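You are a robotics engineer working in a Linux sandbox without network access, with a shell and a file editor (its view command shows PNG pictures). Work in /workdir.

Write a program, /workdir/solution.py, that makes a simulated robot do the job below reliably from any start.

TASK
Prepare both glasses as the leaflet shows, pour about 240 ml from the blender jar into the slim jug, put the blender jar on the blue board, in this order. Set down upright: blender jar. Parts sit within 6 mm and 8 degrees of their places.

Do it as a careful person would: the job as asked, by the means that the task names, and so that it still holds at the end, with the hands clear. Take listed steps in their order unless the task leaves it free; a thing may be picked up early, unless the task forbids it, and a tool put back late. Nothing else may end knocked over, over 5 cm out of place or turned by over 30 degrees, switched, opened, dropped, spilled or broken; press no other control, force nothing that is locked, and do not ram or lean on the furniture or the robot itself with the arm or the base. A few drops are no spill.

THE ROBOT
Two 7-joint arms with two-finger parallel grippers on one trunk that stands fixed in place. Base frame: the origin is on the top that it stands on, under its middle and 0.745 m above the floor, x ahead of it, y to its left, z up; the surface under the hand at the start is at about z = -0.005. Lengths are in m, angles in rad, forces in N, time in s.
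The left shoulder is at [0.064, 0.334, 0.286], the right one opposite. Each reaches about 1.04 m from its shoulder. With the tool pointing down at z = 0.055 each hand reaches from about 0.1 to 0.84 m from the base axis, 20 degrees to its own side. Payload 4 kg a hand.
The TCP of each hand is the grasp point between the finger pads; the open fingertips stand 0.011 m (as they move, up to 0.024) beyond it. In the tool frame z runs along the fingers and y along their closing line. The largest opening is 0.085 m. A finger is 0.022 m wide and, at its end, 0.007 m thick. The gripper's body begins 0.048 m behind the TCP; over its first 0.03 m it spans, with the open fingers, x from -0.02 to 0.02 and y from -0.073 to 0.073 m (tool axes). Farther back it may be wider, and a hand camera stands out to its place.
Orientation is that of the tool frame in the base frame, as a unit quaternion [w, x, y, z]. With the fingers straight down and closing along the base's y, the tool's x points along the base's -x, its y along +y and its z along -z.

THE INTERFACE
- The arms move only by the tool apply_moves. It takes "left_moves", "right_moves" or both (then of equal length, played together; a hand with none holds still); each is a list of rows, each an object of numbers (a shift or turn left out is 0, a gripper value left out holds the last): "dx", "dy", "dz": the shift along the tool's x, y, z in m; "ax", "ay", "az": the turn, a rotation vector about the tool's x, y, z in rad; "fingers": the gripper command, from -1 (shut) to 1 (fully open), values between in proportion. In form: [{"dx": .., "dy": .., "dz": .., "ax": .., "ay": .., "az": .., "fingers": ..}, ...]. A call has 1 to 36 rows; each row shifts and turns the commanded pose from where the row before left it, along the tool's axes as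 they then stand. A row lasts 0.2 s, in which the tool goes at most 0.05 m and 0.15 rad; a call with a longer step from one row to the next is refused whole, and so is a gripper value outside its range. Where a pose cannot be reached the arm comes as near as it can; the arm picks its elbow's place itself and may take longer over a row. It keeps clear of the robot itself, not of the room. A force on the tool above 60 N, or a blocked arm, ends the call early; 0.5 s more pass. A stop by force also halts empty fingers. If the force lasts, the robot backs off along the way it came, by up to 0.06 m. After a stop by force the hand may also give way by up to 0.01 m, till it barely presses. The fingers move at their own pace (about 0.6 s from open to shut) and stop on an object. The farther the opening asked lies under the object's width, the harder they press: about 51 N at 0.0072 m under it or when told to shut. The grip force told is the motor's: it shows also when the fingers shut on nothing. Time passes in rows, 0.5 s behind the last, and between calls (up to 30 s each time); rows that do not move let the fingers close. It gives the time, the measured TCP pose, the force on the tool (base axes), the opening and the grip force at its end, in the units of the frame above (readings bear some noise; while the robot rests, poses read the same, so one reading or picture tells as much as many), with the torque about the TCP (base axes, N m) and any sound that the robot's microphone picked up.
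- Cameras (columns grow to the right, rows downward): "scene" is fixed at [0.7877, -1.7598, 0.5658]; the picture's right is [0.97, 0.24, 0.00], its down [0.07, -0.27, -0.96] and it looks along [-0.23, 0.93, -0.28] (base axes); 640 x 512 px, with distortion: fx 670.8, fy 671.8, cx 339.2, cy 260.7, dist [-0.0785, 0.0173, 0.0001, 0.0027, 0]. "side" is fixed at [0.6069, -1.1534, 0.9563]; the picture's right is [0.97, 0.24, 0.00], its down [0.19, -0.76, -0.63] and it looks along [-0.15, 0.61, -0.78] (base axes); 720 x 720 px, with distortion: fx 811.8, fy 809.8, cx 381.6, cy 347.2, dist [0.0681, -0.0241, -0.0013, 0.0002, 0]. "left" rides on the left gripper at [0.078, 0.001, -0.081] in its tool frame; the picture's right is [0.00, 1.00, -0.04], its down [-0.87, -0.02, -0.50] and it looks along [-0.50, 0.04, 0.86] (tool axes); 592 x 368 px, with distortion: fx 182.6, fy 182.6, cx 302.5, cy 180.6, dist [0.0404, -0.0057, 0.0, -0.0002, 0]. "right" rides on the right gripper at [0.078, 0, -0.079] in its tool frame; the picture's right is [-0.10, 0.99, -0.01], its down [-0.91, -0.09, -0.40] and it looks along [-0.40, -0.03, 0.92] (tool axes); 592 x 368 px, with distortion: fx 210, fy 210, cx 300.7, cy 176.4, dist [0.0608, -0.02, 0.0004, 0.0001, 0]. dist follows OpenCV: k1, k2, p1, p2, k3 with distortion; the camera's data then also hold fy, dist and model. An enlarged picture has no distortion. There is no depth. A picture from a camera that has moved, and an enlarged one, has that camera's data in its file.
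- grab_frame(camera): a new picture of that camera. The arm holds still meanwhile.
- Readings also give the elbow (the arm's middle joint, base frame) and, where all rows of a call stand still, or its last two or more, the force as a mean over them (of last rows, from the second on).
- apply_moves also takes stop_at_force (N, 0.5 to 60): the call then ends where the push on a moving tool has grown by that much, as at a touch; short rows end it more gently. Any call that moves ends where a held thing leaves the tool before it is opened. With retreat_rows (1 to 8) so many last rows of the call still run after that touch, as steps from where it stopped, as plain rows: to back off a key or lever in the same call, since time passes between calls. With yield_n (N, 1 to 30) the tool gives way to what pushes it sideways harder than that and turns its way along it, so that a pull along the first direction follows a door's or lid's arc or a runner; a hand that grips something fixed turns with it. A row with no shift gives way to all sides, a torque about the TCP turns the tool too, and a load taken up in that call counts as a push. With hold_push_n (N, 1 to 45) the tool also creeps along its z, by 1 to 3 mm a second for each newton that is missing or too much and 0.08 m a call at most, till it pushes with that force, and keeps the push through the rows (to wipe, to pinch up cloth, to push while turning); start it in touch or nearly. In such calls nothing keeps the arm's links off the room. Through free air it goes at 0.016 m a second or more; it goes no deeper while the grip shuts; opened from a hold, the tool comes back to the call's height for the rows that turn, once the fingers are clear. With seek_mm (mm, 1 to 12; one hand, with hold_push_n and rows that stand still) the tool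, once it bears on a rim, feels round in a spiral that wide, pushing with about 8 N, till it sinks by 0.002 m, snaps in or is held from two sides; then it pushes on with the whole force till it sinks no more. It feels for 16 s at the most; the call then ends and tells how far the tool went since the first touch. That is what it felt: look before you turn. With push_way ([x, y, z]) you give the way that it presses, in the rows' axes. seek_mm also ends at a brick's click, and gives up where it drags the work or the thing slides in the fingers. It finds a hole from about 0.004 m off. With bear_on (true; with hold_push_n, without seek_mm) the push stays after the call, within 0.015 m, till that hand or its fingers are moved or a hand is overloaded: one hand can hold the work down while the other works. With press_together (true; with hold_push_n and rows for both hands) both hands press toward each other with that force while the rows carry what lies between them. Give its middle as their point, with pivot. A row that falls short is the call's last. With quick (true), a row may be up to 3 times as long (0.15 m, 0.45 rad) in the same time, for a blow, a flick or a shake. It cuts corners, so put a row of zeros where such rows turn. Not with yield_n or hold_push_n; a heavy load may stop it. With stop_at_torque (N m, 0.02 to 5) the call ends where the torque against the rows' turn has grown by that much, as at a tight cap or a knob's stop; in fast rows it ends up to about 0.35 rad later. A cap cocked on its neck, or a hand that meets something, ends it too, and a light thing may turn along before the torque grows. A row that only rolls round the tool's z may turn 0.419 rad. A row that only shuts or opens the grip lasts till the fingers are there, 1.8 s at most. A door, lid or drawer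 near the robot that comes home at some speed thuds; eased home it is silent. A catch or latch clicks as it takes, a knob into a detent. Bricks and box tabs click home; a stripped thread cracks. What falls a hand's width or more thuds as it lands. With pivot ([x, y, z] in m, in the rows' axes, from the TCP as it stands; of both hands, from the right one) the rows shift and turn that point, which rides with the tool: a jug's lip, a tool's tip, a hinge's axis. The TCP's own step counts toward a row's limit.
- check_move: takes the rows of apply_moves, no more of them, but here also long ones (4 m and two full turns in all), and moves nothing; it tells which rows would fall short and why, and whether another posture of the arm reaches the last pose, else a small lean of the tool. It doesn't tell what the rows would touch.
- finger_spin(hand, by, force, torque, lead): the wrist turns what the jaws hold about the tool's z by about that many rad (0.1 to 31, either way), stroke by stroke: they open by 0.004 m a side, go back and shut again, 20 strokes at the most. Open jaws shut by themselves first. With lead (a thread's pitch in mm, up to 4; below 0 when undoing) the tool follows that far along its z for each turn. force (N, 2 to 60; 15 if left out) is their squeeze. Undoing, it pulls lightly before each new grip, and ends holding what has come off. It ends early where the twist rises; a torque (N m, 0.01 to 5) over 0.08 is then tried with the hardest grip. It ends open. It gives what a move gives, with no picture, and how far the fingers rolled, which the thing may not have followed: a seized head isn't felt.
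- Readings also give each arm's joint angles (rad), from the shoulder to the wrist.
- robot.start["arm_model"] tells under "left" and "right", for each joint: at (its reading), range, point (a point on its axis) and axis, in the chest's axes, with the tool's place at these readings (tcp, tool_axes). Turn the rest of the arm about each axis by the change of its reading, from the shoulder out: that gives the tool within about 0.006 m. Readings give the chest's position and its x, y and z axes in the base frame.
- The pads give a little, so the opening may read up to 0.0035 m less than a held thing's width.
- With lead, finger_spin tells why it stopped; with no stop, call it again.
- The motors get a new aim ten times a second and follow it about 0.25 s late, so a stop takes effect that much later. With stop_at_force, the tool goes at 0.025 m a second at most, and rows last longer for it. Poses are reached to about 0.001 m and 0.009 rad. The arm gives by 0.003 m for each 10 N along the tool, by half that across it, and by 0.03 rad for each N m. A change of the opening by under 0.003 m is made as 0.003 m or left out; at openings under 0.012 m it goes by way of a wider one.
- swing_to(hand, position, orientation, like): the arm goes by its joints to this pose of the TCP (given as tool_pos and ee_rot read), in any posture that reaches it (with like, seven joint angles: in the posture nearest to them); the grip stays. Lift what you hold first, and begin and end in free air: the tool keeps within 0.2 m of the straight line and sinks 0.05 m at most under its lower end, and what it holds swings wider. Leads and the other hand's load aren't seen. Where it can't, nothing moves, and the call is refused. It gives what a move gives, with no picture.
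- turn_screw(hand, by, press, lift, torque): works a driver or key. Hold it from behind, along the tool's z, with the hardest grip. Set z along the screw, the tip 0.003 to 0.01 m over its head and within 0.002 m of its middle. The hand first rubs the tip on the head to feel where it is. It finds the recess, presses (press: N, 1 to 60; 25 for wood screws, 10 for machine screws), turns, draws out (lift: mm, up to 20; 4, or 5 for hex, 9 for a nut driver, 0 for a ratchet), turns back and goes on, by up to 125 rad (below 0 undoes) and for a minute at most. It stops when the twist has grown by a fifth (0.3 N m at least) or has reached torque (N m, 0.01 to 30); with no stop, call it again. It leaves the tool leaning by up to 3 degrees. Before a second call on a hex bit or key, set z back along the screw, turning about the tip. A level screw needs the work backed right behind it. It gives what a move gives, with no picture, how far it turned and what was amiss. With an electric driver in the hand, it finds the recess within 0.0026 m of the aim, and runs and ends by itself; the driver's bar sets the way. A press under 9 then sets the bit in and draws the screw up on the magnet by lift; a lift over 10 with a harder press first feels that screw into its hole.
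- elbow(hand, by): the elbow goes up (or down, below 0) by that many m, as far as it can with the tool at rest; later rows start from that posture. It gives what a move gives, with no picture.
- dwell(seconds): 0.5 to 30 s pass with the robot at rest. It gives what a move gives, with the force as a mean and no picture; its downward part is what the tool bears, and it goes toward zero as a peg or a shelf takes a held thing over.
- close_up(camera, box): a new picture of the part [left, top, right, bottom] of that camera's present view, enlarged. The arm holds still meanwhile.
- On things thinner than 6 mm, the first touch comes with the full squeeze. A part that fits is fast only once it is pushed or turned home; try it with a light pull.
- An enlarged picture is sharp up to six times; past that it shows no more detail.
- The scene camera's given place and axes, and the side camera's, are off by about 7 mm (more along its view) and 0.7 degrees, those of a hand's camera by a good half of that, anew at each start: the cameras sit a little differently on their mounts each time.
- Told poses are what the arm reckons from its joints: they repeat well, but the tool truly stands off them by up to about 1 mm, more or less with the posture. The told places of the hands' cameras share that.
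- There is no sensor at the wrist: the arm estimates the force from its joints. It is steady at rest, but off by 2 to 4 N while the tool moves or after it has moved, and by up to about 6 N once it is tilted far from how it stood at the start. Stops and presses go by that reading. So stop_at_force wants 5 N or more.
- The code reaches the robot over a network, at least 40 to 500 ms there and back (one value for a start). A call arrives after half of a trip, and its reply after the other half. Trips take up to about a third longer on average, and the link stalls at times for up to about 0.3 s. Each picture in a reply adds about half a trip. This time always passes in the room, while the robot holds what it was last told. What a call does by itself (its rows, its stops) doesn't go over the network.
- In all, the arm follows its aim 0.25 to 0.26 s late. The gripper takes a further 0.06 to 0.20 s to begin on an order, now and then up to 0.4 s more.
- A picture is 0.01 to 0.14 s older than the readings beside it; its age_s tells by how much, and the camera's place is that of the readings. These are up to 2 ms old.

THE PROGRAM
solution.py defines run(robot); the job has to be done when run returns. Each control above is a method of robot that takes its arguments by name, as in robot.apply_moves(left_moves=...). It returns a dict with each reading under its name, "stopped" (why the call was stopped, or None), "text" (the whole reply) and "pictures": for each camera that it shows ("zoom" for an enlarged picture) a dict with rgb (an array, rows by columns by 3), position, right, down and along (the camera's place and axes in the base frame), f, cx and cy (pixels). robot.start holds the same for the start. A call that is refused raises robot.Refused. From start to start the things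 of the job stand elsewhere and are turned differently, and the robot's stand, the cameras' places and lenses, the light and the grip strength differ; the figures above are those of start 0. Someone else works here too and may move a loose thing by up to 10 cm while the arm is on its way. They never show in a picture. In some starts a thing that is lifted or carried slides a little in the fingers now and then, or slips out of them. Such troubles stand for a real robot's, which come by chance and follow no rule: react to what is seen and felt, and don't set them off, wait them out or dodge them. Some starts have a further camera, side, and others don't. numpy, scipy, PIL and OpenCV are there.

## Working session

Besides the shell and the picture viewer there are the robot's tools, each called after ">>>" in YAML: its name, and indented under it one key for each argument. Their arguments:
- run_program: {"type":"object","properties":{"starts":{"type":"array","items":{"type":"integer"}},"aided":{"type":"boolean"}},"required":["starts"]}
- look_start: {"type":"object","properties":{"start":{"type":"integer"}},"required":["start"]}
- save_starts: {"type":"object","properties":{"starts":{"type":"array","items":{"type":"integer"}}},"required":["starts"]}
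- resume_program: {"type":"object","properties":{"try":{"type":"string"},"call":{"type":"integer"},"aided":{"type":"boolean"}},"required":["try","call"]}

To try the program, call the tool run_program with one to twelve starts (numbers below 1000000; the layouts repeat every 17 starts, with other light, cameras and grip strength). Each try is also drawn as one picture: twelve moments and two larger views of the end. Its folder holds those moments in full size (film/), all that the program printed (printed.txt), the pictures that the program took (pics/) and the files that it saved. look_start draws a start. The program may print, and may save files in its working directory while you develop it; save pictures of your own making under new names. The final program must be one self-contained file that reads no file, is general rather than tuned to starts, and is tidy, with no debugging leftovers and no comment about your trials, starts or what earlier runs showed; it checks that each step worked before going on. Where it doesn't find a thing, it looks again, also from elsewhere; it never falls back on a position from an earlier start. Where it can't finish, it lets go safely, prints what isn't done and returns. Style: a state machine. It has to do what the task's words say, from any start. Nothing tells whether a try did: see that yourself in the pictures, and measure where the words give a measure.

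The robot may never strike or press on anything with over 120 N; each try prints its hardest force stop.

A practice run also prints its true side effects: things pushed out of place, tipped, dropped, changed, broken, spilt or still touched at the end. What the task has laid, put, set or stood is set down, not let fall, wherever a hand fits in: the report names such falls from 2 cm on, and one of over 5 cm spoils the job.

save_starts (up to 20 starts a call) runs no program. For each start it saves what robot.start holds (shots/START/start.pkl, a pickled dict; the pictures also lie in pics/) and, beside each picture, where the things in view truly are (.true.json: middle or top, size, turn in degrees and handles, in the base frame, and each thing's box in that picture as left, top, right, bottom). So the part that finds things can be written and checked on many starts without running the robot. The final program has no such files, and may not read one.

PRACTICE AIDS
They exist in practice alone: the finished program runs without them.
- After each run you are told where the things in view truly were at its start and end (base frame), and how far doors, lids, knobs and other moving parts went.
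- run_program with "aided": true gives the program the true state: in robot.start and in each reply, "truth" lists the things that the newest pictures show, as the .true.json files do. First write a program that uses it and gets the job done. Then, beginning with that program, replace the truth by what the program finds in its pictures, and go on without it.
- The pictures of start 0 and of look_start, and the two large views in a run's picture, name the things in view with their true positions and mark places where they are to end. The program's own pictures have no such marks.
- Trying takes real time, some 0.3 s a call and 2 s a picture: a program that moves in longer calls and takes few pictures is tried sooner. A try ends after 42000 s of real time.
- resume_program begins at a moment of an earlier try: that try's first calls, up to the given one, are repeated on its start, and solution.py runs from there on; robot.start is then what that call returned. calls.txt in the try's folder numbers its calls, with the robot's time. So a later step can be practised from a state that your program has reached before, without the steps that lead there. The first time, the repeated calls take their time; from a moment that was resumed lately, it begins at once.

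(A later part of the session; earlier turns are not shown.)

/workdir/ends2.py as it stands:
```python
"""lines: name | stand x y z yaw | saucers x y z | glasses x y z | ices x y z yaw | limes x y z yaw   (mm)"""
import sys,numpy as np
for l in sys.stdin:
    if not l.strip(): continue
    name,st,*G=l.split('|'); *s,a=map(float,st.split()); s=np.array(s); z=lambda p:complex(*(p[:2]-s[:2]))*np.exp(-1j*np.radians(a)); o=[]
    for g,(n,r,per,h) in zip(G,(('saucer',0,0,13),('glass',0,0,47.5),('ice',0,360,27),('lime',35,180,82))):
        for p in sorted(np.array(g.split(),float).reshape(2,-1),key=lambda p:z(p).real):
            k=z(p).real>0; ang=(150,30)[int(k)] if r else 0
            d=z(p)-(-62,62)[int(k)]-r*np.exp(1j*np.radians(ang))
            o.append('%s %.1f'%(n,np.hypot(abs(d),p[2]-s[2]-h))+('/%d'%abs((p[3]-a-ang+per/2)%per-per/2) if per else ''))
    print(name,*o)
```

```bash
cd /workdir && sed -n 1200,1510p solution.py
```

```text
        if arm.feel(shifted(tool, -0.012 * inward), 8, 0.002) > 0.003:
            raise Trouble("the finger does not get under the fallen lime wheel")
        arm.feel(tool, 5, 0.002)
        arm.move(shifted(arm.aim, 0.007 * UP), shifted(arm.aim, 0.02 * UP + 0.012 * inward), step=0.004)
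        stood = Pose(lime.p + 0.02 * inward + 0.0185 * UP, levelled(chain(tool, inverse(SCOOPED_HOLD))).R)
        self.load = Load(LIME, SCOOPED_HOLD, stood)
        arm.jaws(GRIPS[LIME].ask)
        self.check_grip()
        arm.move(shifted(arm.aim, 0.01 * UP), chain(shifted(stood, 0.01 * UP), SCOOPED_HOLD), step=0.005)
        self.set_down(stood)
        return self.fetch

    def rock(self):
        """Lift the glass a little, tip it in short nudges till the ice has slid to the middle, and centre it anew."""
        bench, arm, (_, side) = self.bench, self.arm, self.steps[0]
        ice = self.see_part(ICE, side)
        glass, space = shifted(self.goal, -ICE.rest * UP), bench.space()
        glass = easiest(Plan(space.grasp(GLASS, spun(glass, angle), ROCKING_HOLD), spun(glass, angle))
                        for angle in look_alike_turns(GLASS)).choice
        self.grasp(GLASS, ROCKING_HOLD, glass)
        glass, tip, nudge = shifted(glass, 0.008 * UP), rad(2.4), None
        arm.move(chain(glass, ROCKING_HOLD), step=0.003, rest=2)
        middle = Pose(glass.p + ICE.rest * UP, self.goal.R)
        for _ in range(20):
            view = self.eye.picture_of(ICE, middle, 0.018).showing(negative)
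            ice, score = track(ICE.shape, view, Pose(middle.p, ice.R), 0.014)
            askew, wanted = bearing((middle.R.T @ ice.R)[:, 0]), middle.p - ice.p
            if score < ICE.sure or misfit(ICE, ice, middle) < 0.4:
                break
            if abs(askew) > rad(3.2):
                back = -np.clip(askew, -0.2, 0.2)
                glass, ice, nudge = spun(glass, back), spun(ice, back), None
                arm.move(chain(glass, ROCKING_HOLD), swing=0.03, rest=2)
                continue
            if nudge is not None:
                slid = (nudge - wanted) @ unit(nudge)
                tip = min(tip + rad(np.interp(slid, [0.0004, 0.0015, 0.003, 0.006], [0.4, 0.05, 0.0, -0.3])), rad(6))
            nudge, tilt = wanted, turn(np.cross(UP, unit(wanted)) * tip)
            tipped = Pose(middle.p + tilt @ (glass.p - middle.p), tilt @ glass.R)
            arm.move(chain(tipped, ROCKING_HOLD), chain(glass, ROCKING_HOLD), rest=1)
        glass = Pose(bench.place_of(GLASS, side).p, glass.R)
        arm.move(chain(shifted(glass, 0.008 * UP), ROCKING_HOLD), step=0.001)
        self.lower(glass)
        self.release()
        if (LIME, side) in bench.placed:
            self.steps[:1] = (LIME, side), (ICE, side)
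        return self.inspect

    # ------------------------------------------------------------ states: the juice

    def gauge(self):
        """Measure what has left the jar and what the jug holds, and see whether the jar stands on the board."""
        bench = self.bench
        self.jar_level = bench.juice(JAR)
        self.parked = inside(bench.board, bench.loose[JAR][0].p, JAR_RADIUS)
        if self.jar_level is None:
            raise Trouble("the juice in the blender jar is not made out")
        if not self.tries["pour"]:
            self.first_ml = millilitres(BORES[JAR], self.jar_level)
        self.poured_ml = self.first_ml - millilitres(BORES[JAR], self.jar_level)
        if self.poured_ml > CLOSE_ENOUGH_ML:
            level = bench.juice(JUG)
            self.jug_ml = millilitres(BORES[JUG], level) if level else self.poured_ml
            self.poured_ml = max(self.poured_ml, self.jug_ml)
        return self.take_jar if self.more_to_pour() or not self.parked else self.withdraw

    def take_jar(self):
        """Take the jar by its handle. If the hold for pouring can't be reached, turn the jar first."""
        bench = self.bench
        jug, jar = bench.locate(JUG), bench.locate(JAR)
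        bench.loose[JAR], self.parked = [], False
        space = bench.space()
        if space.grasp(JAR, jar, POURING_HOLD) < 0.3 * (1 + self.tries[JAR]):
            self.pour_plan = space.pour(jug)
            self.grasp(JAR, POURING_HOLD, jar)
            return self.lift_jar
        hold, self.goal = space.turning(JAR, jar, space.free_places(jar.p), POURING_HOLD, lifted=False)
        self.grasp(JAR, hold, jar)
        return self.turn_jar

    def turn_jar(self):
        """Slide the full jar round on the board; a plain pinch would not keep it level in the air."""
        _, hold, jar = self.load
        self.tries[JAR] += 1
        self.arm.move(*self.bench.space().route(JAR, hold, jar, self.goal, lifted=False).choice, step=0.008, swing=0.09)
        self.bench.loose[JAR] = [self.goal]
        self.release()
        return self.take_jar

    def lift_jar(self):
        """Lift the jar a little, and see that the fingers hold it well."""
        self.arm.move(shifted(self.arm.aim, GRIPS[JAR].lead * UP), step=0.008, rest=3)
        self.check_jar()
        return self.aim_jar if self.more_to_pour() else self.park

    def aim_jar(self):
        """Carry the jar to the jug, and see how it now sits in the fingers and whether the jug is still there."""
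        self.carry(shifted(pouring(self.pour_plan, 0.0), -GRIPS[JAR].lead * UP))
        view = self.check_jar()
        if not jug_shows(view, self.pour_plan.jug, self.held()):
            raise Trouble("the slim jug is not where it was")
        return self.pour

    def pour(self):
        """Tilt the jar over the jug as far as the lacking juice asks, and right it again."""
        def tools(tilts):
            return [chain(pouring(self.pour_plan, tilt), self.load.hold) for tilt in tilts]

        tilts = pour_tilts(millilitres(BORES[JAR], self.jar_level), WANTED_ML - self.poured_ml)
        self.arm.move(*tools([*np.arange(0, tilts[0] - rad(1), rad(2)), tilts[0]]), step=0.01, swing=0.07)
        self.tries["pour"] += 1
        self.arm.follow(tools(tilts[1:]), rest=4)
        self.arm.move(*tools(np.arange(0, np.arccos(self.held().R[2, 2]), rad(4))[::-1]), step=0.025)
        return self.park

    def park(self):
        """Stand the jar on the board."""
        space, jar = self.bench.space(), self.held()
        place = space.best_place(JAR, jar, self.load.hold, space.free_places(jar.p)).choice
        self.carry(place)
        self.set_down(place)
        return self.gauge

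    # ------------------------------------------------------------ states: ending

    def recover(self):
        """Put back what is held, and go on from a fresh look."""
        if self.load:
            if self.holding() and abs(self.held().p[2] - self.load.source.p[2]) > 0.003:
                self.carry(self.load.source)
                self.lower(self.load.source, leeway=0.05)
            self.release()
        if self.bench:
            with suppress(Trouble):
                self.arm.move(Pose(at_height(self.arm.aim.p, self.overhead().p[2]), self.arm.aim.R))
            self.arm.swing(self.overhead())
        if not self.height_known:
            return self.survey
        self.bench.survey()
        return self.inspect

    def give_up(self):
        """Lower what is still held till it is borne, and let go of it."""
        if self.load:
            self.arm.feel(shifted(self.arm.aim, (self.bench.board.p[2] - self.held().p[2]) * UP), 8)
            self.release()
        return self.withdraw

    def withdraw(self):
        """Take the hand clear of the things."""
        if self.bench:
            self.bench.go(self.overhead(), WIDEST)
        return self.report

    def report(self):
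        """Tell what is not done."""
        parts = dict.fromkeys([*self.misplaced, *self.steps])
        undone = [f"the {('left', 'right')[side]} {kind.name} is not in its place" for kind, side in parts]
        if abs(self.jug_ml - WANTED_ML) > CLOSE_ENOUGH_ML:
            undone.append(f"the jug is seen to hold {self.jug_ml:.0f} ml instead of {WANTED_ML}")
        if self.poured_ml - self.jug_ml > CLOSE_ENOUGH_ML:
            undone.append("more juice has left the jar than has reached the jug")
        if not self.parked:
            undone.append("the blender jar is not seen to stand on the board")
        print("Not done: " + "; ".join(undone) if undone else f"Done; the jug holds about {self.jug_ml:.0f} ml.")

    # ------------------------------------------------------------ handling

    def overhead(self):
        place, swivel, tilt = VIEWPOINTS[0]
        return self.eye.stance(self.bench.board.p + place, swivel, tilt)

    def more_to_pour(self):
        return min(WANTED_ML, self.first_ml) - self.poured_ml > CLOSE_ENOUGH_ML and self.tries["pour"] < MOST_POURS

    def look_at_seat(self, kind, side, aside=0.0):
        """Look at what bears this part and take the part's goal from it. Returns the picture."""
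        bench, bearer = self.bench, {SAUCER: STAND, GLASS: SAUCER}.get(kind, GLASS)
        guess = bench.stand if bearer is STAND else bench.place_of(bearer, side)
        view, pose = bench.look_at(bearer, guess, aside, for_ice=kind is ICE)
        if pose is None:
            if bearer is not STAND:
                self.steps.insert(0, (bearer, side))
            raise Trouble(f"the {bearer.name} is not where it was")
        self.goal = bench.place_of(kind, side)
        if bearer is not STAND:
            # The stand is measured from the same place, so that the errors of the camera's place cancel.
            bench.measure_stand(self.eye.picture_of(STAND, bench.stand), bench.stand)
            self.goal = shifted(bench.place_of(kind, side), pose.p - bench.place_of(bearer, side).p)
        return view

    def see_part(self, kind, side):
        """The pose of a placed part, from the first of several viewpoints that shows it well."""
        for aside in (0.0, 0.03, -0.03, 0.015, -0.015):
            view = self.look_at_seat(kind, side, aside * self.bench.place_of(kind, side).R[:, 0])
            seen = fit(kind, view, self.goal, 0.075 if kind is LIME else 0.018)
            if kind is ICE:
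                # Unless its ridges clearly tell otherwise, the cube lies the way round that it was put in.
                as_put = track(ICE.shape, view.showing(negative), self.goal, 0.016)
                seen = as_put if as_put.score > max(seen.score - 0.06, ICE.sure) else seen
            if seen.score > kind.sure:
                return seen.pose
        self.bench.placed.discard((kind, side))
        if self.steps[0] != (kind, side):
            self.steps.insert(0, (kind, side))
        raise Trouble(f"the {kind.name} has not stayed in its place")

    def take_part(self, source):
        kind, _ = self.steps[0]
        goal = chain(self.goal, ICE_RELEASE) if kind is ICE else self.goal
        hold, source, self.goal = self.bench.space(without=self.steps[:1]).transfer(kind, source, goal).choice
        self.grasp(kind, hold, source)
        return self.place

    def held(self):
        """The pose of the load."""
        return chain(self.arm.aim, inverse(self.load.hold))

    def holding(self):
        grip = GRIPS[self.load.kind]
        return abs(self.arm.width - grip.width) < (grip.width - grip.ask) / 2 + 0.0005

    def check_grip(self):
        if not self.holding():
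            raise Trouble(f"the {self.load.kind.name} has slipped out")

    def check_jar(self):
        """Measure how the jar sits in the fingers; a long slide needs a surer match. Returns the picture."""
        view = self.eye.picture(mask_fingers=False)
        guess = levelled(chain(self.arm.pose, inverse(self.load.hold)))
        jar, score = jar_in_hand(view, guess, self.jar_level)
        slid = np.linalg.norm(jar.p - guess.p + JAR_HEIGHT * (jar.R[:, 2] - UP))
        if score < 0.15 + 7 * slid or slid > 0.014:
            raise Trouble("the blender jar does not sit in the fingers as it should")
        self.load = self.load._replace(hold=chain(inverse(jar), self.arm.pose))
        return view

    def grasp(self, kind, hold, pose):
        """Go to the thing, make sure that it has not been moved meanwhile, and close the fingers on it."""
        arm, grip, tool = self.arm, GRIPS[kind], chain(pose, hold)
        ready = backed(tool, grip.lead + 0.01)
        self.bench.go(ready, grip.open)
        seen, score = fit(kind, self.eye.picture_of(kind, pose), pose, 0.004)
        if score < kind.sure or misfit(kind, seen, pose) > 1:
            _, seen = self.bench.look_at(kind, pose)
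            if seen is None or misfit(kind, seen, pose) > 0.6:
                raise Trouble(f"the {kind.name} is not where it was")
            self.bench.go(ready, grip.open)
        short = arm.feel(tool, 8)
        if short > 0.0005:
            arm.move(backed(arm.aim, 0.002))
        self.load = Load(kind, hold, pose)
        if short < 0.005:
            arm.jaws(grip.ask)
        if not self.holding():
            self.release()
            raise Trouble(f"the {kind.name} is not in the fingers")

    def carry(self, goal):
        """Bring the load, level, to just above the goal."""
        kind, hold, source = self.load
        start, step, swing = levelled(self.held()), 0.03, 0.14
        if kind is JAR:
            lifted = np.clip(start.p[2] - source.p[2], 0, GRIPS[JAR].lead)
            start, step, swing = shifted(start, -lifted * UP), 0.01, 0.07
        route = self.bench.space(without=self.steps[:1]).route(kind, hold, start, goal).choice
        self.arm.move(route[0], step=0.008, swing=swing)
        self.arm.move(*route[1:], chain(shifted(goal, GRIPS[kind].lead * UP), hold), step=step, swing=swing, rest=1)
        self.check_grip()

    def lower(self, goal, leeway=0.028):
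        """Lower the load till it is borne; the jar so firmly that it stands flat."""
        force = 16 if self.load.kind is JAR else 6
        if self.arm.feel(shifted(chain(goal, self.load.hold), -0.003 * UP), force, 0.002) > leeway:
            raise Trouble(f"something is in the way of the {self.load.kind.name}")

    def set_down(self, place):
        self.lower(place)
        self.bench.loose[self.load.kind].insert(0, place)
        self.release()

    def slot_in(self, goal):
        """Feel along the lime wheel for its cut, and push that down over the rim."""
        for aside in 0.0018 * np.array([0, 1, -1, 2, -2, 3, -3, 4, -4]):
            tool = chain(shifted(goal, aside * goal.R[:, 0] - 0.001 * UP), self.load.hold)
            self.arm.move(Pose(at_height(tool.p, self.arm.aim.p[2]), tool.R))
            if self.arm.feel(tool, 5, 0.0015) < 0.016:
                return
            self.arm.move(shifted(self.arm.aim, 0.006 * UP))
        raise Trouble("the lime wheel does not go over the rim")

    def release(self):
        """Open the fingers and draw them out; from the ice narrowed again, to pass the glass's rim."""
        kind, self.load = self.load.kind, None
        grip = GRIPS[kind]
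        self.arm.jaws(grip.release)
        if kind is ICE and self.steps[0] in self.bench.placed:
            self.arm.jaws(grip.ask)
        self.arm.move(backed(self.arm.aim, grip.lead + 0.01), step=0.012)


def run(robot):
    Job(robot).run()
```

>>> run_program:
  starts: [310,311,312,313,314,315,316,317,318,319]

```text
start 310: the program ran to its end; ended at 796 s after 316 calls; force stops 0; side effects: none; picture: runs/053_start310/film.png
truly, at the start (base frame, m): teak glass stand middle [0.469, -0.564, 0.012], turned -42.0 degrees; steel glass saucer middle [0.333, -0.619, 0.013], turned 90.0 degrees; juice glass middle [0.402, -0.364, 0.044], turned -57.0 degrees; big ice cube middle [0.416, -0.686, 0.023], turned 43.0 degrees; lime wheel middle [0.26, -0.383, 0.04], turned -137.0 degrees; steel glass saucer middle [0.229, -0.497, 0.013], turned 139.0 degrees; juice glass middle [0.59, -0.753, 0.044], turned 157.0 degrees; big ice cube middle [0.436, -0.739, 0.023], turned -156.0 degrees; lime wheel middle [0.307, -0.34, 0.04], turned -137.0 degrees; blender jar middle [0.705, -0.664, 0.061], turned 88.0 degrees; slim jug middle [0.617, -0.534, 0.072], turned 136.0 degrees; blue board middle [0.469, -0.585, -0.002], turned -47.0 degrees; small steel cup middle [0.283, -0.361, 0.024], turned -47.0 degrees
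truly, at the end (base frame, m): teak glass stand middle [0.469, -0.564, 0.012], turned -42.0 degrees; steel glass saucer middle [0.515, -0.607, 0.025], turned 111.0 degrees; juice glass middle [0.425, -0.524, 0.06], turned -60.0 degrees; big ice cube middle [0.425, -0.524, 0.039], turned -40.0 degrees; lime wheel middle [0.414, -0.49, 0.094], turned 108.0 degrees; steel glass saucer middle [0.424, -0.524, 0.025], turned 145.0 degrees; juice glass middle [0.515, -0.607, 0.06], turned -137.0 degrees; big ice cube middle [0.512, -0.608, 0.039], turned -42.0 degrees; lime wheel middle [0.548, -0.616, 0.094], turned -12.0 degrees; blender jar middle [0.624, -0.679, 0.061], turned -142.0 degrees; slim jug middle [0.617, -0.534, 0.072], turned 136.0 degrees; blue board middle [0.469, -0.585, -0.002], turned -47.0 degrees; oval ice dish middle [0.429, -0.712, 0.01], turned -76.0 degrees; small steel cup middle [0.284, -0.361, 0.024], turned -47.0 degrees; juice leaflet middle [0.703, -0.366, 0.125], turned -43.0 degrees
truly, parts that move: yellow sweet box right front ear turns from 90 (shut) to 0 (open) degrees: -0 at the start, -0 to -0 on the way, -0 at the end; yellow sweet box inner wall turns from 90 (shut) to 0 (open) degrees: 0 at the start, 0 to 0 on the way, 0 at the end
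fetch: the saucer is not where it was
Done; the jug holds about 245 ml.

start 311: the program ran to its end; ended at 750 s after 279 calls; force stops 0; side effects: none; picture: runs/053_start311/film.png
truly, at the start (base frame, m): teak glass stand middle [0.465, -0.546, 0.014], turned -48.0 degrees; steel glass saucer middle [0.294, -0.595, 0.015], turned -19.0 degrees; juice glass middle [0.381, -0.36, 0.046], turned 39.0 degrees; big ice cube middle [0.39, -0.742, 0.025], turned -125.0 degrees; lime wheel middle [0.245, -0.355, 0.041], turned -138.0 degrees; steel glass saucer middle [0.234, -0.466, 0.015], turned 167.0 degrees; juice glass middle [0.562, -0.763, 0.046], turned -142.0 degrees; big ice cube middle [0.43, -0.692, 0.025], turned -27.0 degrees; lime wheel middle [0.286, -0.317, 0.041], turned -138.0 degrees; blender jar middle [0.681, -0.66, 0.063], turned -118.0 degrees; slim jug middle [0.594, -0.513, 0.074], turned -179.0 degrees; blue board middle [0.451, -0.56, 0.0], turned -48.0 degrees; napkin middle [0.283, -0.071, 0.009], its own corners [[0.299, -0.124, -0.005], [0.208, -0.08, 0.018], [0.227, -0.081, 0.008], [0.376, -0.075, -0.005]], 29% lying open; basket middle [0.44, 0.071, 0.009], turned 132.0 degrees; small steel cup middle [0.266, -0.336, 0.026], turned -48.0 degrees
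truly, at the end (base frame, m): teak glass stand middle [0.465, -0.546, 0.014], turned -48.0 degrees; steel glass saucer middle [0.507, -0.591, 0.027], turned -48.0 degrees; juice glass middle [0.424, -0.501, 0.062], turned 10.0 degrees; big ice cube middle [0.51, -0.594, 0.041], turned -46.0 degrees; lime wheel middle [0.417, -0.467, 0.096], turned 102.0 degrees; steel glass saucer middle [0.422, -0.501, 0.027], turned 90.0 degrees; juice glass middle [0.508, -0.592, 0.062], turned -97.0 degrees; big ice cube middle [0.423, -0.5, 0.041], turned -49.0 degrees; lime wheel middle [0.541, -0.604, 0.096], turned 163.0 degrees; blender jar middle [0.64, -0.655, 0.063], turned -140.0 degrees; slim jug middle [0.594, -0.513, 0.074], turned -179.0 degrees; blue board middle [0.451, -0.56, 0.0], turned -48.0 degrees; oval ice dish middle [0.411, -0.723, 0.012], turned 60.0 degrees; small steel cup middle [0.266, -0.336, 0.026], turned -48.0 degrees; juice leaflet middle [0.669, -0.331, 0.127], turned -46.0 degrees; napkin middle [0.283, -0.071, 0.009], its own corners [[0.299, -0.124, -0.005], [0.208, -0.08, 0.018], [0.227, -0.081, 0.008], [0.376, -0.075, -0.005]], 29% lying open
truly, parts that move: yellow sweet box right front ear turns from 90 (shut) to 0 (open) degrees: -0 at the start, -0 to -0 on the way, -0 at the end; yellow sweet box inner wall turns from 90 (shut) to 0 (open) degrees: 0 at the start, 0 to 0 on the way, 0 at the end
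Done; the jug holds about 241 ml.

start 312: the program ran to its end; ended at 824 s after 315 calls; force stops 0; side effects: none; picture: runs/053_start312/film.png
truly, at the start (base frame, m): teak glass stand middle [0.481, -0.507, 0.011], turned -52.0 degrees; steel glass saucer middle [0.359, -0.56, 0.012], turned 96.0 degrees; juice glass middle [0.386, -0.352, 0.042], turned -92.0 degrees; big ice cube middle [0.415, -0.699, 0.022], turned -9.0 degrees; lime wheel middle [0.258, -0.337, 0.039], turned -137.0 degrees; steel glass saucer middle [0.259, -0.456, 0.012], turned 96.0 degrees; juice glass middle [0.587, -0.722, 0.042], turned -46.0 degrees; big ice cube middle [0.467, -0.681, 0.022], turned 71.0 degrees; lime wheel middle [0.301, -0.296, 0.039], turned -137.0 degrees; blender jar middle [0.699, -0.612, 0.059], turned 56.0 degrees; slim jug middle [0.598, -0.482, 0.071], turned -59.0 degrees; blue board middle [0.468, -0.538, -0.003], turned -47.0 degrees
truly, at the end (base frame, m): teak glass stand middle [0.481, -0.506, 0.011], turned -52.0 degrees; steel glass saucer middle [0.52, -0.555, 0.024], turned 76.0 degrees; juice glass middle [0.444, -0.455, 0.058], turned -128.0 degrees; big ice cube middle [0.443, -0.455, 0.038], turned -52.0 degrees; lime wheel middle [0.439, -0.42, 0.093], turned 98.0 degrees; steel glass saucer middle [0.444, -0.457, 0.024], turned 90.0 degrees; juice glass middle [0.521, -0.556, 0.058], turned -8.0 degrees; big ice cube middle [0.522, -0.556, 0.038], turned -52.0 degrees; lime wheel middle [0.554, -0.569, 0.093], turned 158.0 degrees; blender jar middle [0.396, -0.304, 0.059], turned 100.0 degrees; slim jug middle [0.598, -0.482, 0.071], turned -59.0 degrees; blue board middle [0.468, -0.538, -0.003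], turned -47.0 degrees; oval ice dish middle [0.441, -0.691, 0.009], turned 19.0 degrees; small steel cup middle [0.28, -0.317, 0.023], turned -47.0 degrees; juice leaflet middle [0.67, -0.265, 0.123], turned -38.0 degrees
truly, parts that move: yellow sweet box right front ear turns from 90 (shut) to 0 (open) degrees: -0 at the start, -0 to -0 on the way, -0 at the end
Done; the jug holds about 240 ml.

start 313: the program ran to its end; ended at 653 s after 285 calls; force stops 0; side effects: none; picture: runs/053_start313/film.png
truly, at the start (base frame, m): teak glass stand middle [0.552, -0.551, 0.015], turned -53.0 degrees; steel glass saucer middle [0.376, -0.58, 0.015], turned -125.0 degrees; juice glass middle [0.455, -0.348, 0.046], turned 89.0 degrees; big ice cube middle [0.525, -0.689, 0.026], turned -38.0 degrees; lime wheel middle [0.304, -0.37, 0.041], turned -134.0 degrees; steel glass saucer middle [0.278, -0.493, 0.015], turned -175.0 degrees; juice glass middle [0.638, -0.733, 0.046], turned 103.0 degrees; big ice cube middle [0.507, -0.742, 0.026], turned -174.0 degrees; lime wheel middle [0.343, -0.329, 0.041], turned -134.0 degrees; blender jar middle [0.773, -0.621, 0.063], turned -172.0 degrees; slim jug middle [0.647, -0.489, 0.074], turned 158.0 degrees; blue board middle [0.523, -0.561, 0.001], turned -44.0 degrees
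truly, at the end (base frame, m): teak glass stand middle [0.552, -0.551, 0.015], turned -53.0 degrees; steel glass saucer middle [0.59, -0.601, 0.027], turned -131.0 degrees; juice glass middle [0.516, -0.504, 0.062], turned 20.0 degrees; big ice cube middle [0.514, -0.504, 0.042], turned -54.0 degrees; lime wheel middle [0.512, -0.469, 0.097], turned -83.0 degrees; steel glass saucer middle [0.515, -0.502, 0.027], turned 163.0 degrees; juice glass middle [0.59, -0.601, 0.062], turned 154.0 degrees; big ice cube middle [0.588, -0.6, 0.042], turned -53.0 degrees; lime wheel middle [0.622, -0.614, 0.097], turned -23.0 degrees; blender jar middle [0.703, -0.659, 0.063], turned -140.0 degrees; slim jug middle [0.647, -0.489, 0.074], turned 158.0 degrees; blue board middle [0.523, -0.561, 0.001], turned -44.0 degrees; oval ice dish middle [0.51, -0.714, 0.013], turned -96.0 degrees; small steel cup middle [0.324, -0.35, 0.026], turned -44.0 degrees; juice leaflet middle [0.695, -0.263, 0.127], turned -51.0 degrees
truly, parts that move: yellow sweet box right front ear turns from 90 (shut) to 0 (open) degrees: -0 at the start, -0 to -0 on the way, -0 at the end; yellow sweet box inner wall turns from 90 (shut) to 0 (open) degrees: 0 at the start, 0 to 0 on the way, 0 at the end
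place: stopped in row 6 (right hand): the held thing left the tool; the commanded pose is now the measured one
Done; the jug holds about 244 ml.

start 314: the program ran to its end; ended at 585 s after 240 calls; force stops 0; side effects: none; picture: runs/053_start314/film.png
truly, at the start (base frame, m): teak glass stand middle [0.461, -0.58, 0.016], turned -54.0 degrees; steel glass saucer middle [0.319, -0.628, 0.017], turned 149.0 degrees; juice glass middle [0.381, -0.38, 0.047], turned 123.0 degrees; big ice cube middle [0.388, -0.738, 0.027], turned 9.0 degrees; lime wheel middle [0.234, -0.393, 0.046], turned -138.0 degrees; steel glass saucer middle [0.183, -0.52, 0.017], turned 50.0 degrees; juice glass middle [0.534, -0.771, 0.047], turned 29.0 degrees; big ice cube middle [0.44, -0.744, 0.027], turned 71.0 degrees; lime wheel middle [0.277, -0.355, 0.046], turned -138.0 degrees; blender jar middle [0.67, -0.703, 0.064], turned -48.0 degrees; slim jug middle [0.571, -0.537, 0.076], turned 148.0 degrees; blue board middle [0.436, -0.601, 0.002], turned -48.0 degrees; napkin middle [0.259, -0.1, 0.01], its own corners [[0.274, -0.152, -0.004], [0.183, -0.108, 0.019], [0.202, -0.109, 0.01], [0.352, -0.104, -0.004]], 29% lying open; basket middle [0.415, 0.041, 0.011], turned 132.0 degrees
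truly, at the end (base frame, m): teak glass stand middle [0.462, -0.58, 0.016], turned -54.0 degrees; steel glass saucer middle [0.499, -0.63, 0.029], turned 113.0 degrees; juice glass middle [0.425, -0.53, 0.063], turned 103.0 degrees; big ice cube middle [0.423, -0.53, 0.043], turned -55.0 degrees; lime wheel middle [0.422, -0.495, 0.098], turned 96.0 degrees; steel glass saucer middle [0.425, -0.53, 0.029], turned 15.0 degrees; juice glass middle [0.499, -0.631, 0.063], turned 68.0 degrees; big ice cube middle [0.497, -0.629, 0.043], turned -53.0 degrees; lime wheel middle [0.53, -0.646, 0.098], turned 157.0 degrees; blender jar middle [0.627, -0.698, 0.064], turned -140.0 degrees; slim jug middle [0.571, -0.537, 0.076], turned 148.0 degrees; blue board middle [0.436, -0.601, 0.002], turned -48.0 degrees; oval ice dish middle [0.414, -0.736, 0.014], turned -20.0 degrees; small steel cup middle [0.255, -0.375, 0.029], turned -49.0 degrees; juice leaflet middle [0.642, -0.347, 0.128], turned -53.0 degrees; coffee filter leaflet middle [0.223, 0.385, 0.128], turned -48.0 degrees
truly, parts that move: yellow sweet box right front ear turns from 90 (shut) to 0 (open) degrees: -0 at the start, -0 to -0 on the way, -0 at the end; yellow sweet box inner wall turns from 90 (shut) to 0 (open) degrees: 0 at the start, 0 to 0 on the way, 0 at the end; yellow sweet box wall top turns from 90 (shut) to 0 (open) degrees: -0 at the start, -0 to -0 on the way, -0 at the end
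Done; the jug holds about 243 ml.

start 315: the program ran to its end; ended at 707 s after 289 calls; force stops 0; side effects: none; picture: runs/053_start315/film.png
truly, at the start (base frame, m): teak glass stand middle [0.488, -0.59, 0.013], turned -48.0 degrees; steel glass saucer middle [0.327, -0.635, 0.014], turned 25.0 degrees; juice glass middle [0.404, -0.382, 0.044], turned -14.0 degrees; big ice cube middle [0.453, -0.716, 0.024], turned 11.0 degrees; lime wheel middle [0.268, -0.398, 0.041], turned -138.0 degrees; steel glass saucer middle [0.264, -0.502, 0.014], turned 71.0 degrees; juice glass middle [0.561, -0.807, 0.044], turned 117.0 degrees; big ice cube middle [0.402, -0.71, 0.024], turned -16.0 degrees; lime wheel middle [0.31, -0.359, 0.041], turned -138.0 degrees; blender jar middle [0.699, -0.675, 0.062], turned -95.0 degrees; slim jug middle [0.623, -0.546, 0.073], turned 164.0 degrees; blue board middle [0.473, -0.603, -0.001], turned -48.0 degrees; basket middle [0.423, 0.053, 0.008], turned 134.0 degrees; small steel cup middle [0.289, -0.379, 0.025], turned -48.0 degrees; napkin middle [0.271, -0.095, 0.008], its own corners [[0.289, -0.146, -0.007], [0.196, -0.105, 0.016], [0.215, -0.106, 0.007], [0.365, -0.096, -0.007]], 29% lying open
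truly, at the end (base frame, m): teak glass stand middle [0.488, -0.59, 0.013], turned -48.0 degrees; steel glass saucer middle [0.529, -0.637, 0.026], turned 41.0 degrees; juice glass middle [0.445, -0.543, 0.06], turned -47.0 degrees; big ice cube middle [0.526, -0.636, 0.04], turned -47.0 degrees; lime wheel middle [0.438, -0.509, 0.095], turned 102.0 degrees; steel glass saucer middle [0.445, -0.544, 0.026], turned 56.0 degrees; juice glass middle [0.528, -0.636, 0.06], turned -168.0 degrees; big ice cube middle [0.444, -0.542, 0.04], turned -48.0 degrees; lime wheel middle [0.56, -0.647, 0.095], turned -18.0 degrees; blender jar middle [0.659, -0.725, 0.062], turned -160.0 degrees; slim jug middle [0.623, -0.546, 0.073], turned 164.0 degrees; blue board middle [0.473, -0.603, -0.001], turned -48.0 degrees; oval ice dish middle [0.427, -0.721, 0.011], turned 158.0 degrees; small steel cup middle [0.289, -0.379, 0.025], turned -48.0 degrees; juice leaflet middle [0.672, -0.339, 0.126], turned -49.0 degrees; coffee filter leaflet middle [0.218, 0.389, 0.126], turned -46.0 degrees
truly, parts that move: yellow sweet box right front ear turns from 90 (shut) to 0 (open) degrees: -0 at the start, -0 to -0 on the way, -0 at the end; yellow sweet box inner wall turns from 90 (shut) to 0 (open) degrees: 0 at the start, 0 to 0 on the way, 0 at the end
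place: stopped in row 6 (right hand): the held thing left the tool; the commanded pose is now the measured one
Done; the jug holds about 239 ml.

start 316: the program ran to its end; ended at 742 s after 255 calls; force stops 0; side effects: none; picture: runs/053_start316/film.png
truly, at the start (base frame, m): teak glass stand middle [0.462, -0.615, 0.018], turned -40.0 degrees; steel glass saucer middle [0.292, -0.64, 0.019], turned -112.0 degrees; juice glass middle [0.412, -0.42, 0.049], turned -83.0 degrees; big ice cube middle [0.395, -0.731, 0.029], turned -160.0 degrees; lime wheel middle [0.25, -0.402, 0.045], turned -140.0 degrees; steel glass saucer middle [0.211, -0.545, 0.019], turned -30.0 degrees; juice glass middle [0.573, -0.795, 0.049], turned -66.0 degrees; big ice cube middle [0.386, -0.792, 0.029], turned 95.0 degrees; lime wheel middle [0.297, -0.362, 0.045], turned -140.0 degrees; blender jar middle [0.674, -0.711, 0.067], turned -22.0 degrees; slim jug middle [0.581, -0.565, 0.078], turned -90.0 degrees; blue board middle [0.449, -0.613, 0.004], turned -50.0 degrees; napkin middle [0.284, -0.108, 0.013], its own corners [[0.298, -0.161, -0.002], [0.208, -0.114, 0.021], [0.227, -0.116, 0.012], [0.377, -0.115, -0.002]], 29% lying open; basket middle [0.445, 0.029, 0.013], turned 130.0 degrees
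truly, at the end (base frame, m): teak glass stand middle [0.462, -0.615, 0.018], turned -40.0 degrees; steel glass saucer middle [0.511, -0.655, 0.031], turned -103.0 degrees; juice glass middle [0.416, -0.572, 0.065], turned -118.0 degrees; big ice cube middle [0.415, -0.573, 0.045], turned -37.0 degrees; lime wheel middle [0.405, -0.539, 0.1], turned 110.0 degrees; steel glass saucer middle [0.415, -0.574, 0.031], turned -35.0 degrees; juice glass middle [0.511, -0.655, 0.065], turned -11.0 degrees; big ice cube middle [0.51, -0.655, 0.045], turned -40.0 degrees; lime wheel middle [0.546, -0.662, 0.1], turned -11.0 degrees; blender jar middle [0.496, -0.456, 0.067], turned 100.0 degrees; slim jug middle [0.581, -0.565, 0.078], turned -90.0 degrees; blue board middle [0.449, -0.613, 0.004], turned -50.0 degrees; oval ice dish middle [0.397, -0.768, 0.016], turned -90.0 degrees; small steel cup middle [0.274, -0.382, 0.03], turned -50.0 degrees; juice leaflet middle [0.65, -0.365, 0.131], turned -49.0 degrees; coffee filter leaflet middle [0.261, 0.378, 0.131], turned -50.0 degrees
truly, parts that move: yellow sweet box right front ear turns from 90 (shut) to 0 (open) degrees: -0 at the start, -0 to -0 on the way, -0 at the end; yellow sweet box inner wall turns from 90 (shut) to 0 (open) degrees: 0 at the start, 0 to 0 on the way, 0 at the end
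Done; the jug holds about 245 ml.

start 317: the program ran to its end; ended at 698 s after 298 calls; force stops 0; side effects: none; picture: runs/053_start317/film.png
truly, at the start (base frame, m): teak glass stand middle [0.491, -0.535, 0.02], turned -48.0 degrees; steel glass saucer middle [0.324, -0.579, 0.021], turned -15.0 degrees; juice glass middle [0.402, -0.359, 0.051], turned -160.0 degrees; big ice cube middle [0.402, -0.668, 0.031], turned 18.0 degrees; lime wheel middle [0.259, -0.342, 0.049], turned -135.0 degrees; steel glass saucer middle [0.234, -0.445, 0.021], turned 14.0 degrees; juice glass middle [0.57, -0.726, 0.051], turned -75.0 degrees; big ice cube middle [0.453, -0.693, 0.031], turned 46.0 degrees; lime wheel middle [0.304, -0.298, 0.049], turned -135.0 degrees; blender jar middle [0.708, -0.606, 0.068], turned -71.0 degrees; slim jug middle [0.619, -0.488, 0.08], turned 119.0 degrees; blue board middle [0.475, -0.537, 0.006], turned -45.0 degrees; napkin middle [0.289, -0.065, 0.015], its own corners [[0.307, -0.117, 0.0], [0.214, -0.077, 0.023], [0.232, -0.078, 0.014], [0.382, -0.065, 0.0]], 29% lying open; small steel cup middle [0.282, -0.32, 0.033], turned -45.0 degrees; basket middle [0.438, 0.084, 0.015], turned 135.0 degrees; oval ice dish middle [0.429, -0.681, 0.018], turned -26.0 degrees
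truly, at the end (base frame, m): teak glass stand middle [0.491, -0.535, 0.02], turned -48.0 degrees; steel glass saucer middle [0.533, -0.581, 0.033], turned -17.0 degrees; juice glass middle [0.449, -0.487, 0.067], turned 168.0 degrees; big ice cube middle [0.448, -0.487, 0.047], turned -53.0 degrees; lime wheel middle [0.442, -0.453, 0.102], turned 102.0 degrees; steel glass saucer middle [0.448, -0.489, 0.033], turned -94.0 degrees; juice glass middle [0.533, -0.581, 0.067], turned -47.0 degrees; big ice cube middle [0.533, -0.582, 0.047], turned -47.0 degrees; lime wheel middle [0.566, -0.592, 0.102], turned 163.0 degrees; blender jar middle [0.652, -0.641, 0.068], turned -140.0 degrees; slim jug middle [0.619, -0.488, 0.08], turned 119.0 degrees; blue board middle [0.475, -0.537, 0.006], turned -45.0 degrees; oval ice dish middle [0.429, -0.681, 0.018], turned -26.0 degrees; small steel cup middle [0.282, -0.32, 0.033], turned -45.0 degrees; juice leaflet middle [0.685, -0.261, 0.132], turned -33.0 degrees; napkin middle [0.289, -0.065, 0.015], its own corners [[0.307, -0.117, 0.0], [0.214, -0.077, 0.023], [0.232, -0.078, 0.014], [0.382, -0.065, 0.0]], 29% lying open
truly, parts that move: yellow sweet box right front ear turns from 90 (shut) to 0 (open) degrees: -0 at the start, -0 to -0 on the way, -0 at the end; yellow sweet box inner wall turns from 90 (shut) to 0 (open) degrees: 0 at the start, 0 to 0 on the way, 0 at the end
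Done; the jug holds about 248 ml.

start 318: the program ran to its end; ended at 837 s after 367 calls; force stops 0; side effects: none; picture: runs/053_start318/film.png
truly, at the start (base frame, m): teak glass stand middle [0.466, -0.558, 0.017], turned -54.0 degrees; steel glass saucer middle [0.329, -0.613, 0.018], turned -71.0 degrees; juice glass middle [0.387, -0.371, 0.048], turned -174.0 degrees; big ice cube middle [0.382, -0.752, 0.028], turned 15.0 degrees; lime wheel middle [0.25, -0.375, 0.043], turned -139.0 degrees; steel glass saucer middle [0.217, -0.498, 0.018], turned 100.0 degrees; juice glass middle [0.557, -0.769, 0.048], turned 60.0 degrees; big ice cube middle [0.408, -0.683, 0.028], turned -49.0 degrees; lime wheel middle [0.294, -0.337, 0.043], turned -139.0 degrees; blender jar middle [0.67, -0.687, 0.065], turned -109.0 degrees; slim jug middle [0.599, -0.53, 0.077], turned 179.0 degrees; blue board middle [0.45, -0.586, 0.003], turned -49.0 degrees; oval ice dish middle [0.392, -0.717, 0.015], turned 73.0 degrees
truly, at the end (base frame, m): teak glass stand middle [0.466, -0.558, 0.017], turned -54.0 degrees; steel glass saucer middle [0.503, -0.609, 0.03], turned -61.0 degrees; juice glass middle [0.431, -0.507, 0.064], turned 157.0 degrees; big ice cube middle [0.502, -0.608, 0.044], turned -51.0 degrees; lime wheel middle [0.427, -0.472, 0.099], turned 96.0 degrees; steel glass saucer middle [0.43, -0.509, 0.03], turned 65.0 degrees; juice glass middle [0.502, -0.607, 0.064], turned 106.0 degrees; big ice cube middle [0.429, -0.506, 0.044], turned -54.0 degrees; lime wheel middle [0.534, -0.621, 0.099], turned 156.0 degrees; blender jar middle [0.626, -0.666, 0.065], turned -140.0 degrees; slim jug middle [0.599, -0.53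, 0.077], turned 179.0 degrees; blue board middle [0.45, -0.586, 0.003], turned -49.0 degrees; oval ice dish middle [0.392, -0.717, 0.015], turned 73.0 degrees; small steel cup middle [0.272, -0.356, 0.028], turned -49.0 degrees; juice leaflet middle [0.675, -0.333, 0.129], turned -40.0 degrees
truly, parts that move: yellow sweet box right front ear turns from 90 (shut) to 0 (open) degrees: -0 at the start, -0 to -0 on the way, -0 at the end; yellow sweet box inner wall turns from 90 (shut) to 0 (open) degrees: 0 at the start, 0 to 0 on the way, 0 at the end
Done; the jug holds about 246 ml.

start 319: the program ran to its end; ended at 696 s after 265 calls; force stops 0; side effects: none; picture: runs/053_start319/film.png
truly, at the start (base frame, m): teak glass stand middle [0.44, -0.56, 0.015], turned -61.0 degrees; steel glass saucer middle [0.286, -0.611, 0.016], turned -9.0 degrees; juice glass middle [0.38, -0.378, 0.047], turned 97.0 degrees; big ice cube middle [0.392, -0.737, 0.026], turned 23.0 degrees; lime wheel middle [0.231, -0.367, 0.042], turned -143.0 degrees; steel glass saucer middle [0.188, -0.472, 0.016], turned 40.0 degrees; juice glass middle [0.482, -0.778, 0.047], turned 178.0 degrees; big ice cube middle [0.323, -0.757, 0.026], turned 56.0 degrees; lime wheel middle [0.281, -0.33, 0.042], turned -143.0 degrees; blender jar middle [0.641, -0.684, 0.064], turned -21.0 degrees; slim jug middle [0.566, -0.558, 0.075], turned -63.0 degrees; blue board middle [0.418, -0.589, 0.001], turned -53.0 degrees; basket middle [0.45, 0.039, 0.01], turned 128.0 degrees; napkin middle [0.286, -0.093, 0.01], its own corners [[0.298, -0.147, -0.004], [0.21, -0.097, 0.019], [0.229, -0.1, 0.009], [0.379, -0.103, -0.004]], 29% lying open; oval ice dish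 middle [0.357, -0.75, 0.013], turned -167.0 degrees
truly, at the end (base frame, m): teak glass stand middle [0.44, -0.56, 0.015], turned -61.0 degrees; steel glass saucer middle [0.47, -0.615, 0.028], turned -32.0 degrees; juice glass middle [0.41, -0.508, 0.063], turned 59.0 degrees; big ice cube middle [0.471, -0.616, 0.042], turned -59.0 degrees; lime wheel middle [0.411, -0.473, 0.097], turned 89.0 degrees; steel glass saucer middle [0.41, -0.507, 0.028], turned 3.0 degrees; juice glass middle [0.471, -0.616, 0.063], turned -143.0 degrees; big ice cube middle [0.409, -0.506, 0.042], turned -62.0 degrees; lime wheel middle [0.501, -0.632, 0.097], turned 152.0 degrees; blender jar middle [0.382, -0.347, 0.064], turned 81.0 degrees; slim jug middle [0.566, -0.558, 0.075], turned -63.0 degrees; blue board middle [0.418, -0.589, 0.001], turned -53.0 degrees; oval ice dish middle [0.357, -0.75, 0.013], turned -167.0 degrees; small steel cup middle [0.256, -0.348, 0.027], turned -53.0 degrees; juice leaflet middle [0.681, -0.375, 0.128], turned -51.0 degrees; coffee filter leaflet middle [0.276, 0.393, 0.128], turned -52.0 degrees
truly, parts that move: yellow sweet box right front ear turns from 90 (shut) to 0 (open) degrees: -0 at the start, -0 to -0 on the way, -0 at the end
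Done; the jug holds about 250 ml.
```

```bash
cd /workdir && cp solution.py tmp/final_053.py && python ends2.py <<'E'
310|469 -564 12 -42|515 -607 25 424 -524 25|425 -524 60 515 -607 60|425 -524 39 -40 512 -608 39 -42|414 -490 94 108 548 -616 94 -12
311|465 -546 14 -48|507 -591 27 422 -501 27|424 -501 62 508 -592 62|510 -594 41 -46 423 -500 41 -49|417 -467 96 102 541 -604 96 163
312|481 -506 11 -52|520 -555 24 444 -457 24|444 -455 58 521 -556 58|443 -455 38 -52 522 -556 38 -52|439 -420 93 98 554 -569 93 158
313|552 -551 15 -53|590 -601 27 515 -502 27|516 -504 62 590 -601 62|514 -504 42 -54 588 -600 42 -53|512 -469 97 -83 622 -614 97 -23
314|462 -580 16 -54|499 -630 29 425 -530 29|425 -530 63 499 -631 63|423 -530 43 -55 497 -629 43 -53|422 -495 98 96 530 -646 98 157
315|488 -590 13 -48|529 -637 26 445 -544 26|445 -543 60 528 -636 60|526 -636 40 -47 444 -542 40 -48|438 -509 95 102 560 -647 95 -18
316|462 -615 18 -40|511 -655 31 415 -574 31|416 -572 65 511 -655 65|415 -573 45 -37 510 -655 45 -40|405 -539 100 110 546 -662 100 -11
317|491 -535 20 -48|533 -581 33 448 -489 33|449 -487 67 533 -581 67|448 -487 47 -53 533 -582 47 -47|442 -453 102 102 566 -592 102 163
318|466 -558 17 -54|503 -609 30 430 -509 30|431 -507 64 502 -607 64|502 -608 44 -51 429 -506 44 -54|427 -472 99 96 534 -621 99 156
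319|440 -560 15 -61|470 -615 28 410 -507 28|410 -508 63 471 -616 63|471 -616 42 -59 409 -506 42 -62|411 -473 97 89 501 -632 97 152
E
python - <<'E'
import numpy as np
rows={310:(624,-679,469,-585,-47),311:(640,-655,451,-560,-48),312:(396,-304,468,-538,-47),313:(703,-659,523,-561,-44),314:(627,-698,436,-601,-48),315:(659,-725,473,-603,-48),316:(496,-456,449,-613,-50),317:(652,-641,475,-537,-45),318:(626,-666,450,-586,-49),319:(382,-347,418,-589,-53)}
for k,(x,y,bx,by,a) in rows.items():
    z=complex(x-bx,y-by)*np.exp(-1j*np.radians(a)); print(k,'jar in board frame',round(z.real),round(z.imag),'margin',round(min(350-abs(z.real),185-abs(z.imag))))
E
ls runs/053_start313 runs/053_start313/film
```

```text
310 saucer 1.8 saucer 1.5 glass 2.6 glass 1.6 ice 2.6/2 ice 4.0/0 lime 2.0/0 lime 3.5/0
311 saucer 1.9 saucer 1.2 glass 1.3 glass 1.6 ice 0.5/1 ice 4.0/2 lime 1.5/0 lime 1.7/1
312 saucer 1.2 saucer 0.8 glass 2.5 glass 2.2 ice 2.2/0 ice 3.1/0 lime 2.7/0 lime 2.6/0
313 saucer 1.2 saucer 1.3 glass 2.9 glass 1.0 ice 2.6/1 ice 1.4/0 lime 2.8/0 lime 0.5/0
314 saucer 0.6 saucer 0.6 glass 0.8 glass 1.1 ice 2.6/1 ice 1.9/1 lime 0.1/0 lime 1.7/1
315 saucer 1.5 saucer 1.0 glass 1.8 glass 1.6 ice 3.2/0 ice 3.5/1 lime 1.4/0 lime 2.8/0
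316 saucer 1.2 saucer 1.5 glass 3.5 glass 1.6 ice 2.2/3 ice 0.5/0 lime 4.1/0 lime 2.3/1
317 saucer 1.5 saucer 0.5 glass 2.1 glass 0.7 ice 2.4/5 ice 1.1/1 lime 1.7/0 lime 0.3/1
318 saucer 1.2 saucer 1.0 glass 1.7 glass 1.3 ice 1.9/0 ice 0.5/3 lime 1.5/0 lime 1.5/0
319 saucer 1.2 saucer 0.8 glass 2.3 glass 2.1 ice 1.0/1 ice 2.0/2 lime 2.3/0 lime 1.0/3
310 jar in board frame 174 49 margin 136
311 jar in board frame 197 77 margin 108
312 jar in board frame -220 107 margin 78
313 jar in board frame 198 55 margin 130
314 jar in board frame 200 77 margin 108
315 jar in board frame 215 57 margin 128
316 jar in board frame -90 137 margin 48
317 jar in board frame 199 52 margin 133
318 jar in board frame 176 80 margin 105
319 jar in board frame -215 117 margin 68
runs/053_start313:
calls.txt
film
film.png
pics
printed.txt
solution.py

runs/053_start313/film:
00_0s.png
01_27s.png
02_71s.png
03_100s.png
04_132s.png
05_174s.png
06_226s.png
07_284s.png
08_359s.png
09_445s.png
10_553s.png
11_653s.png
```

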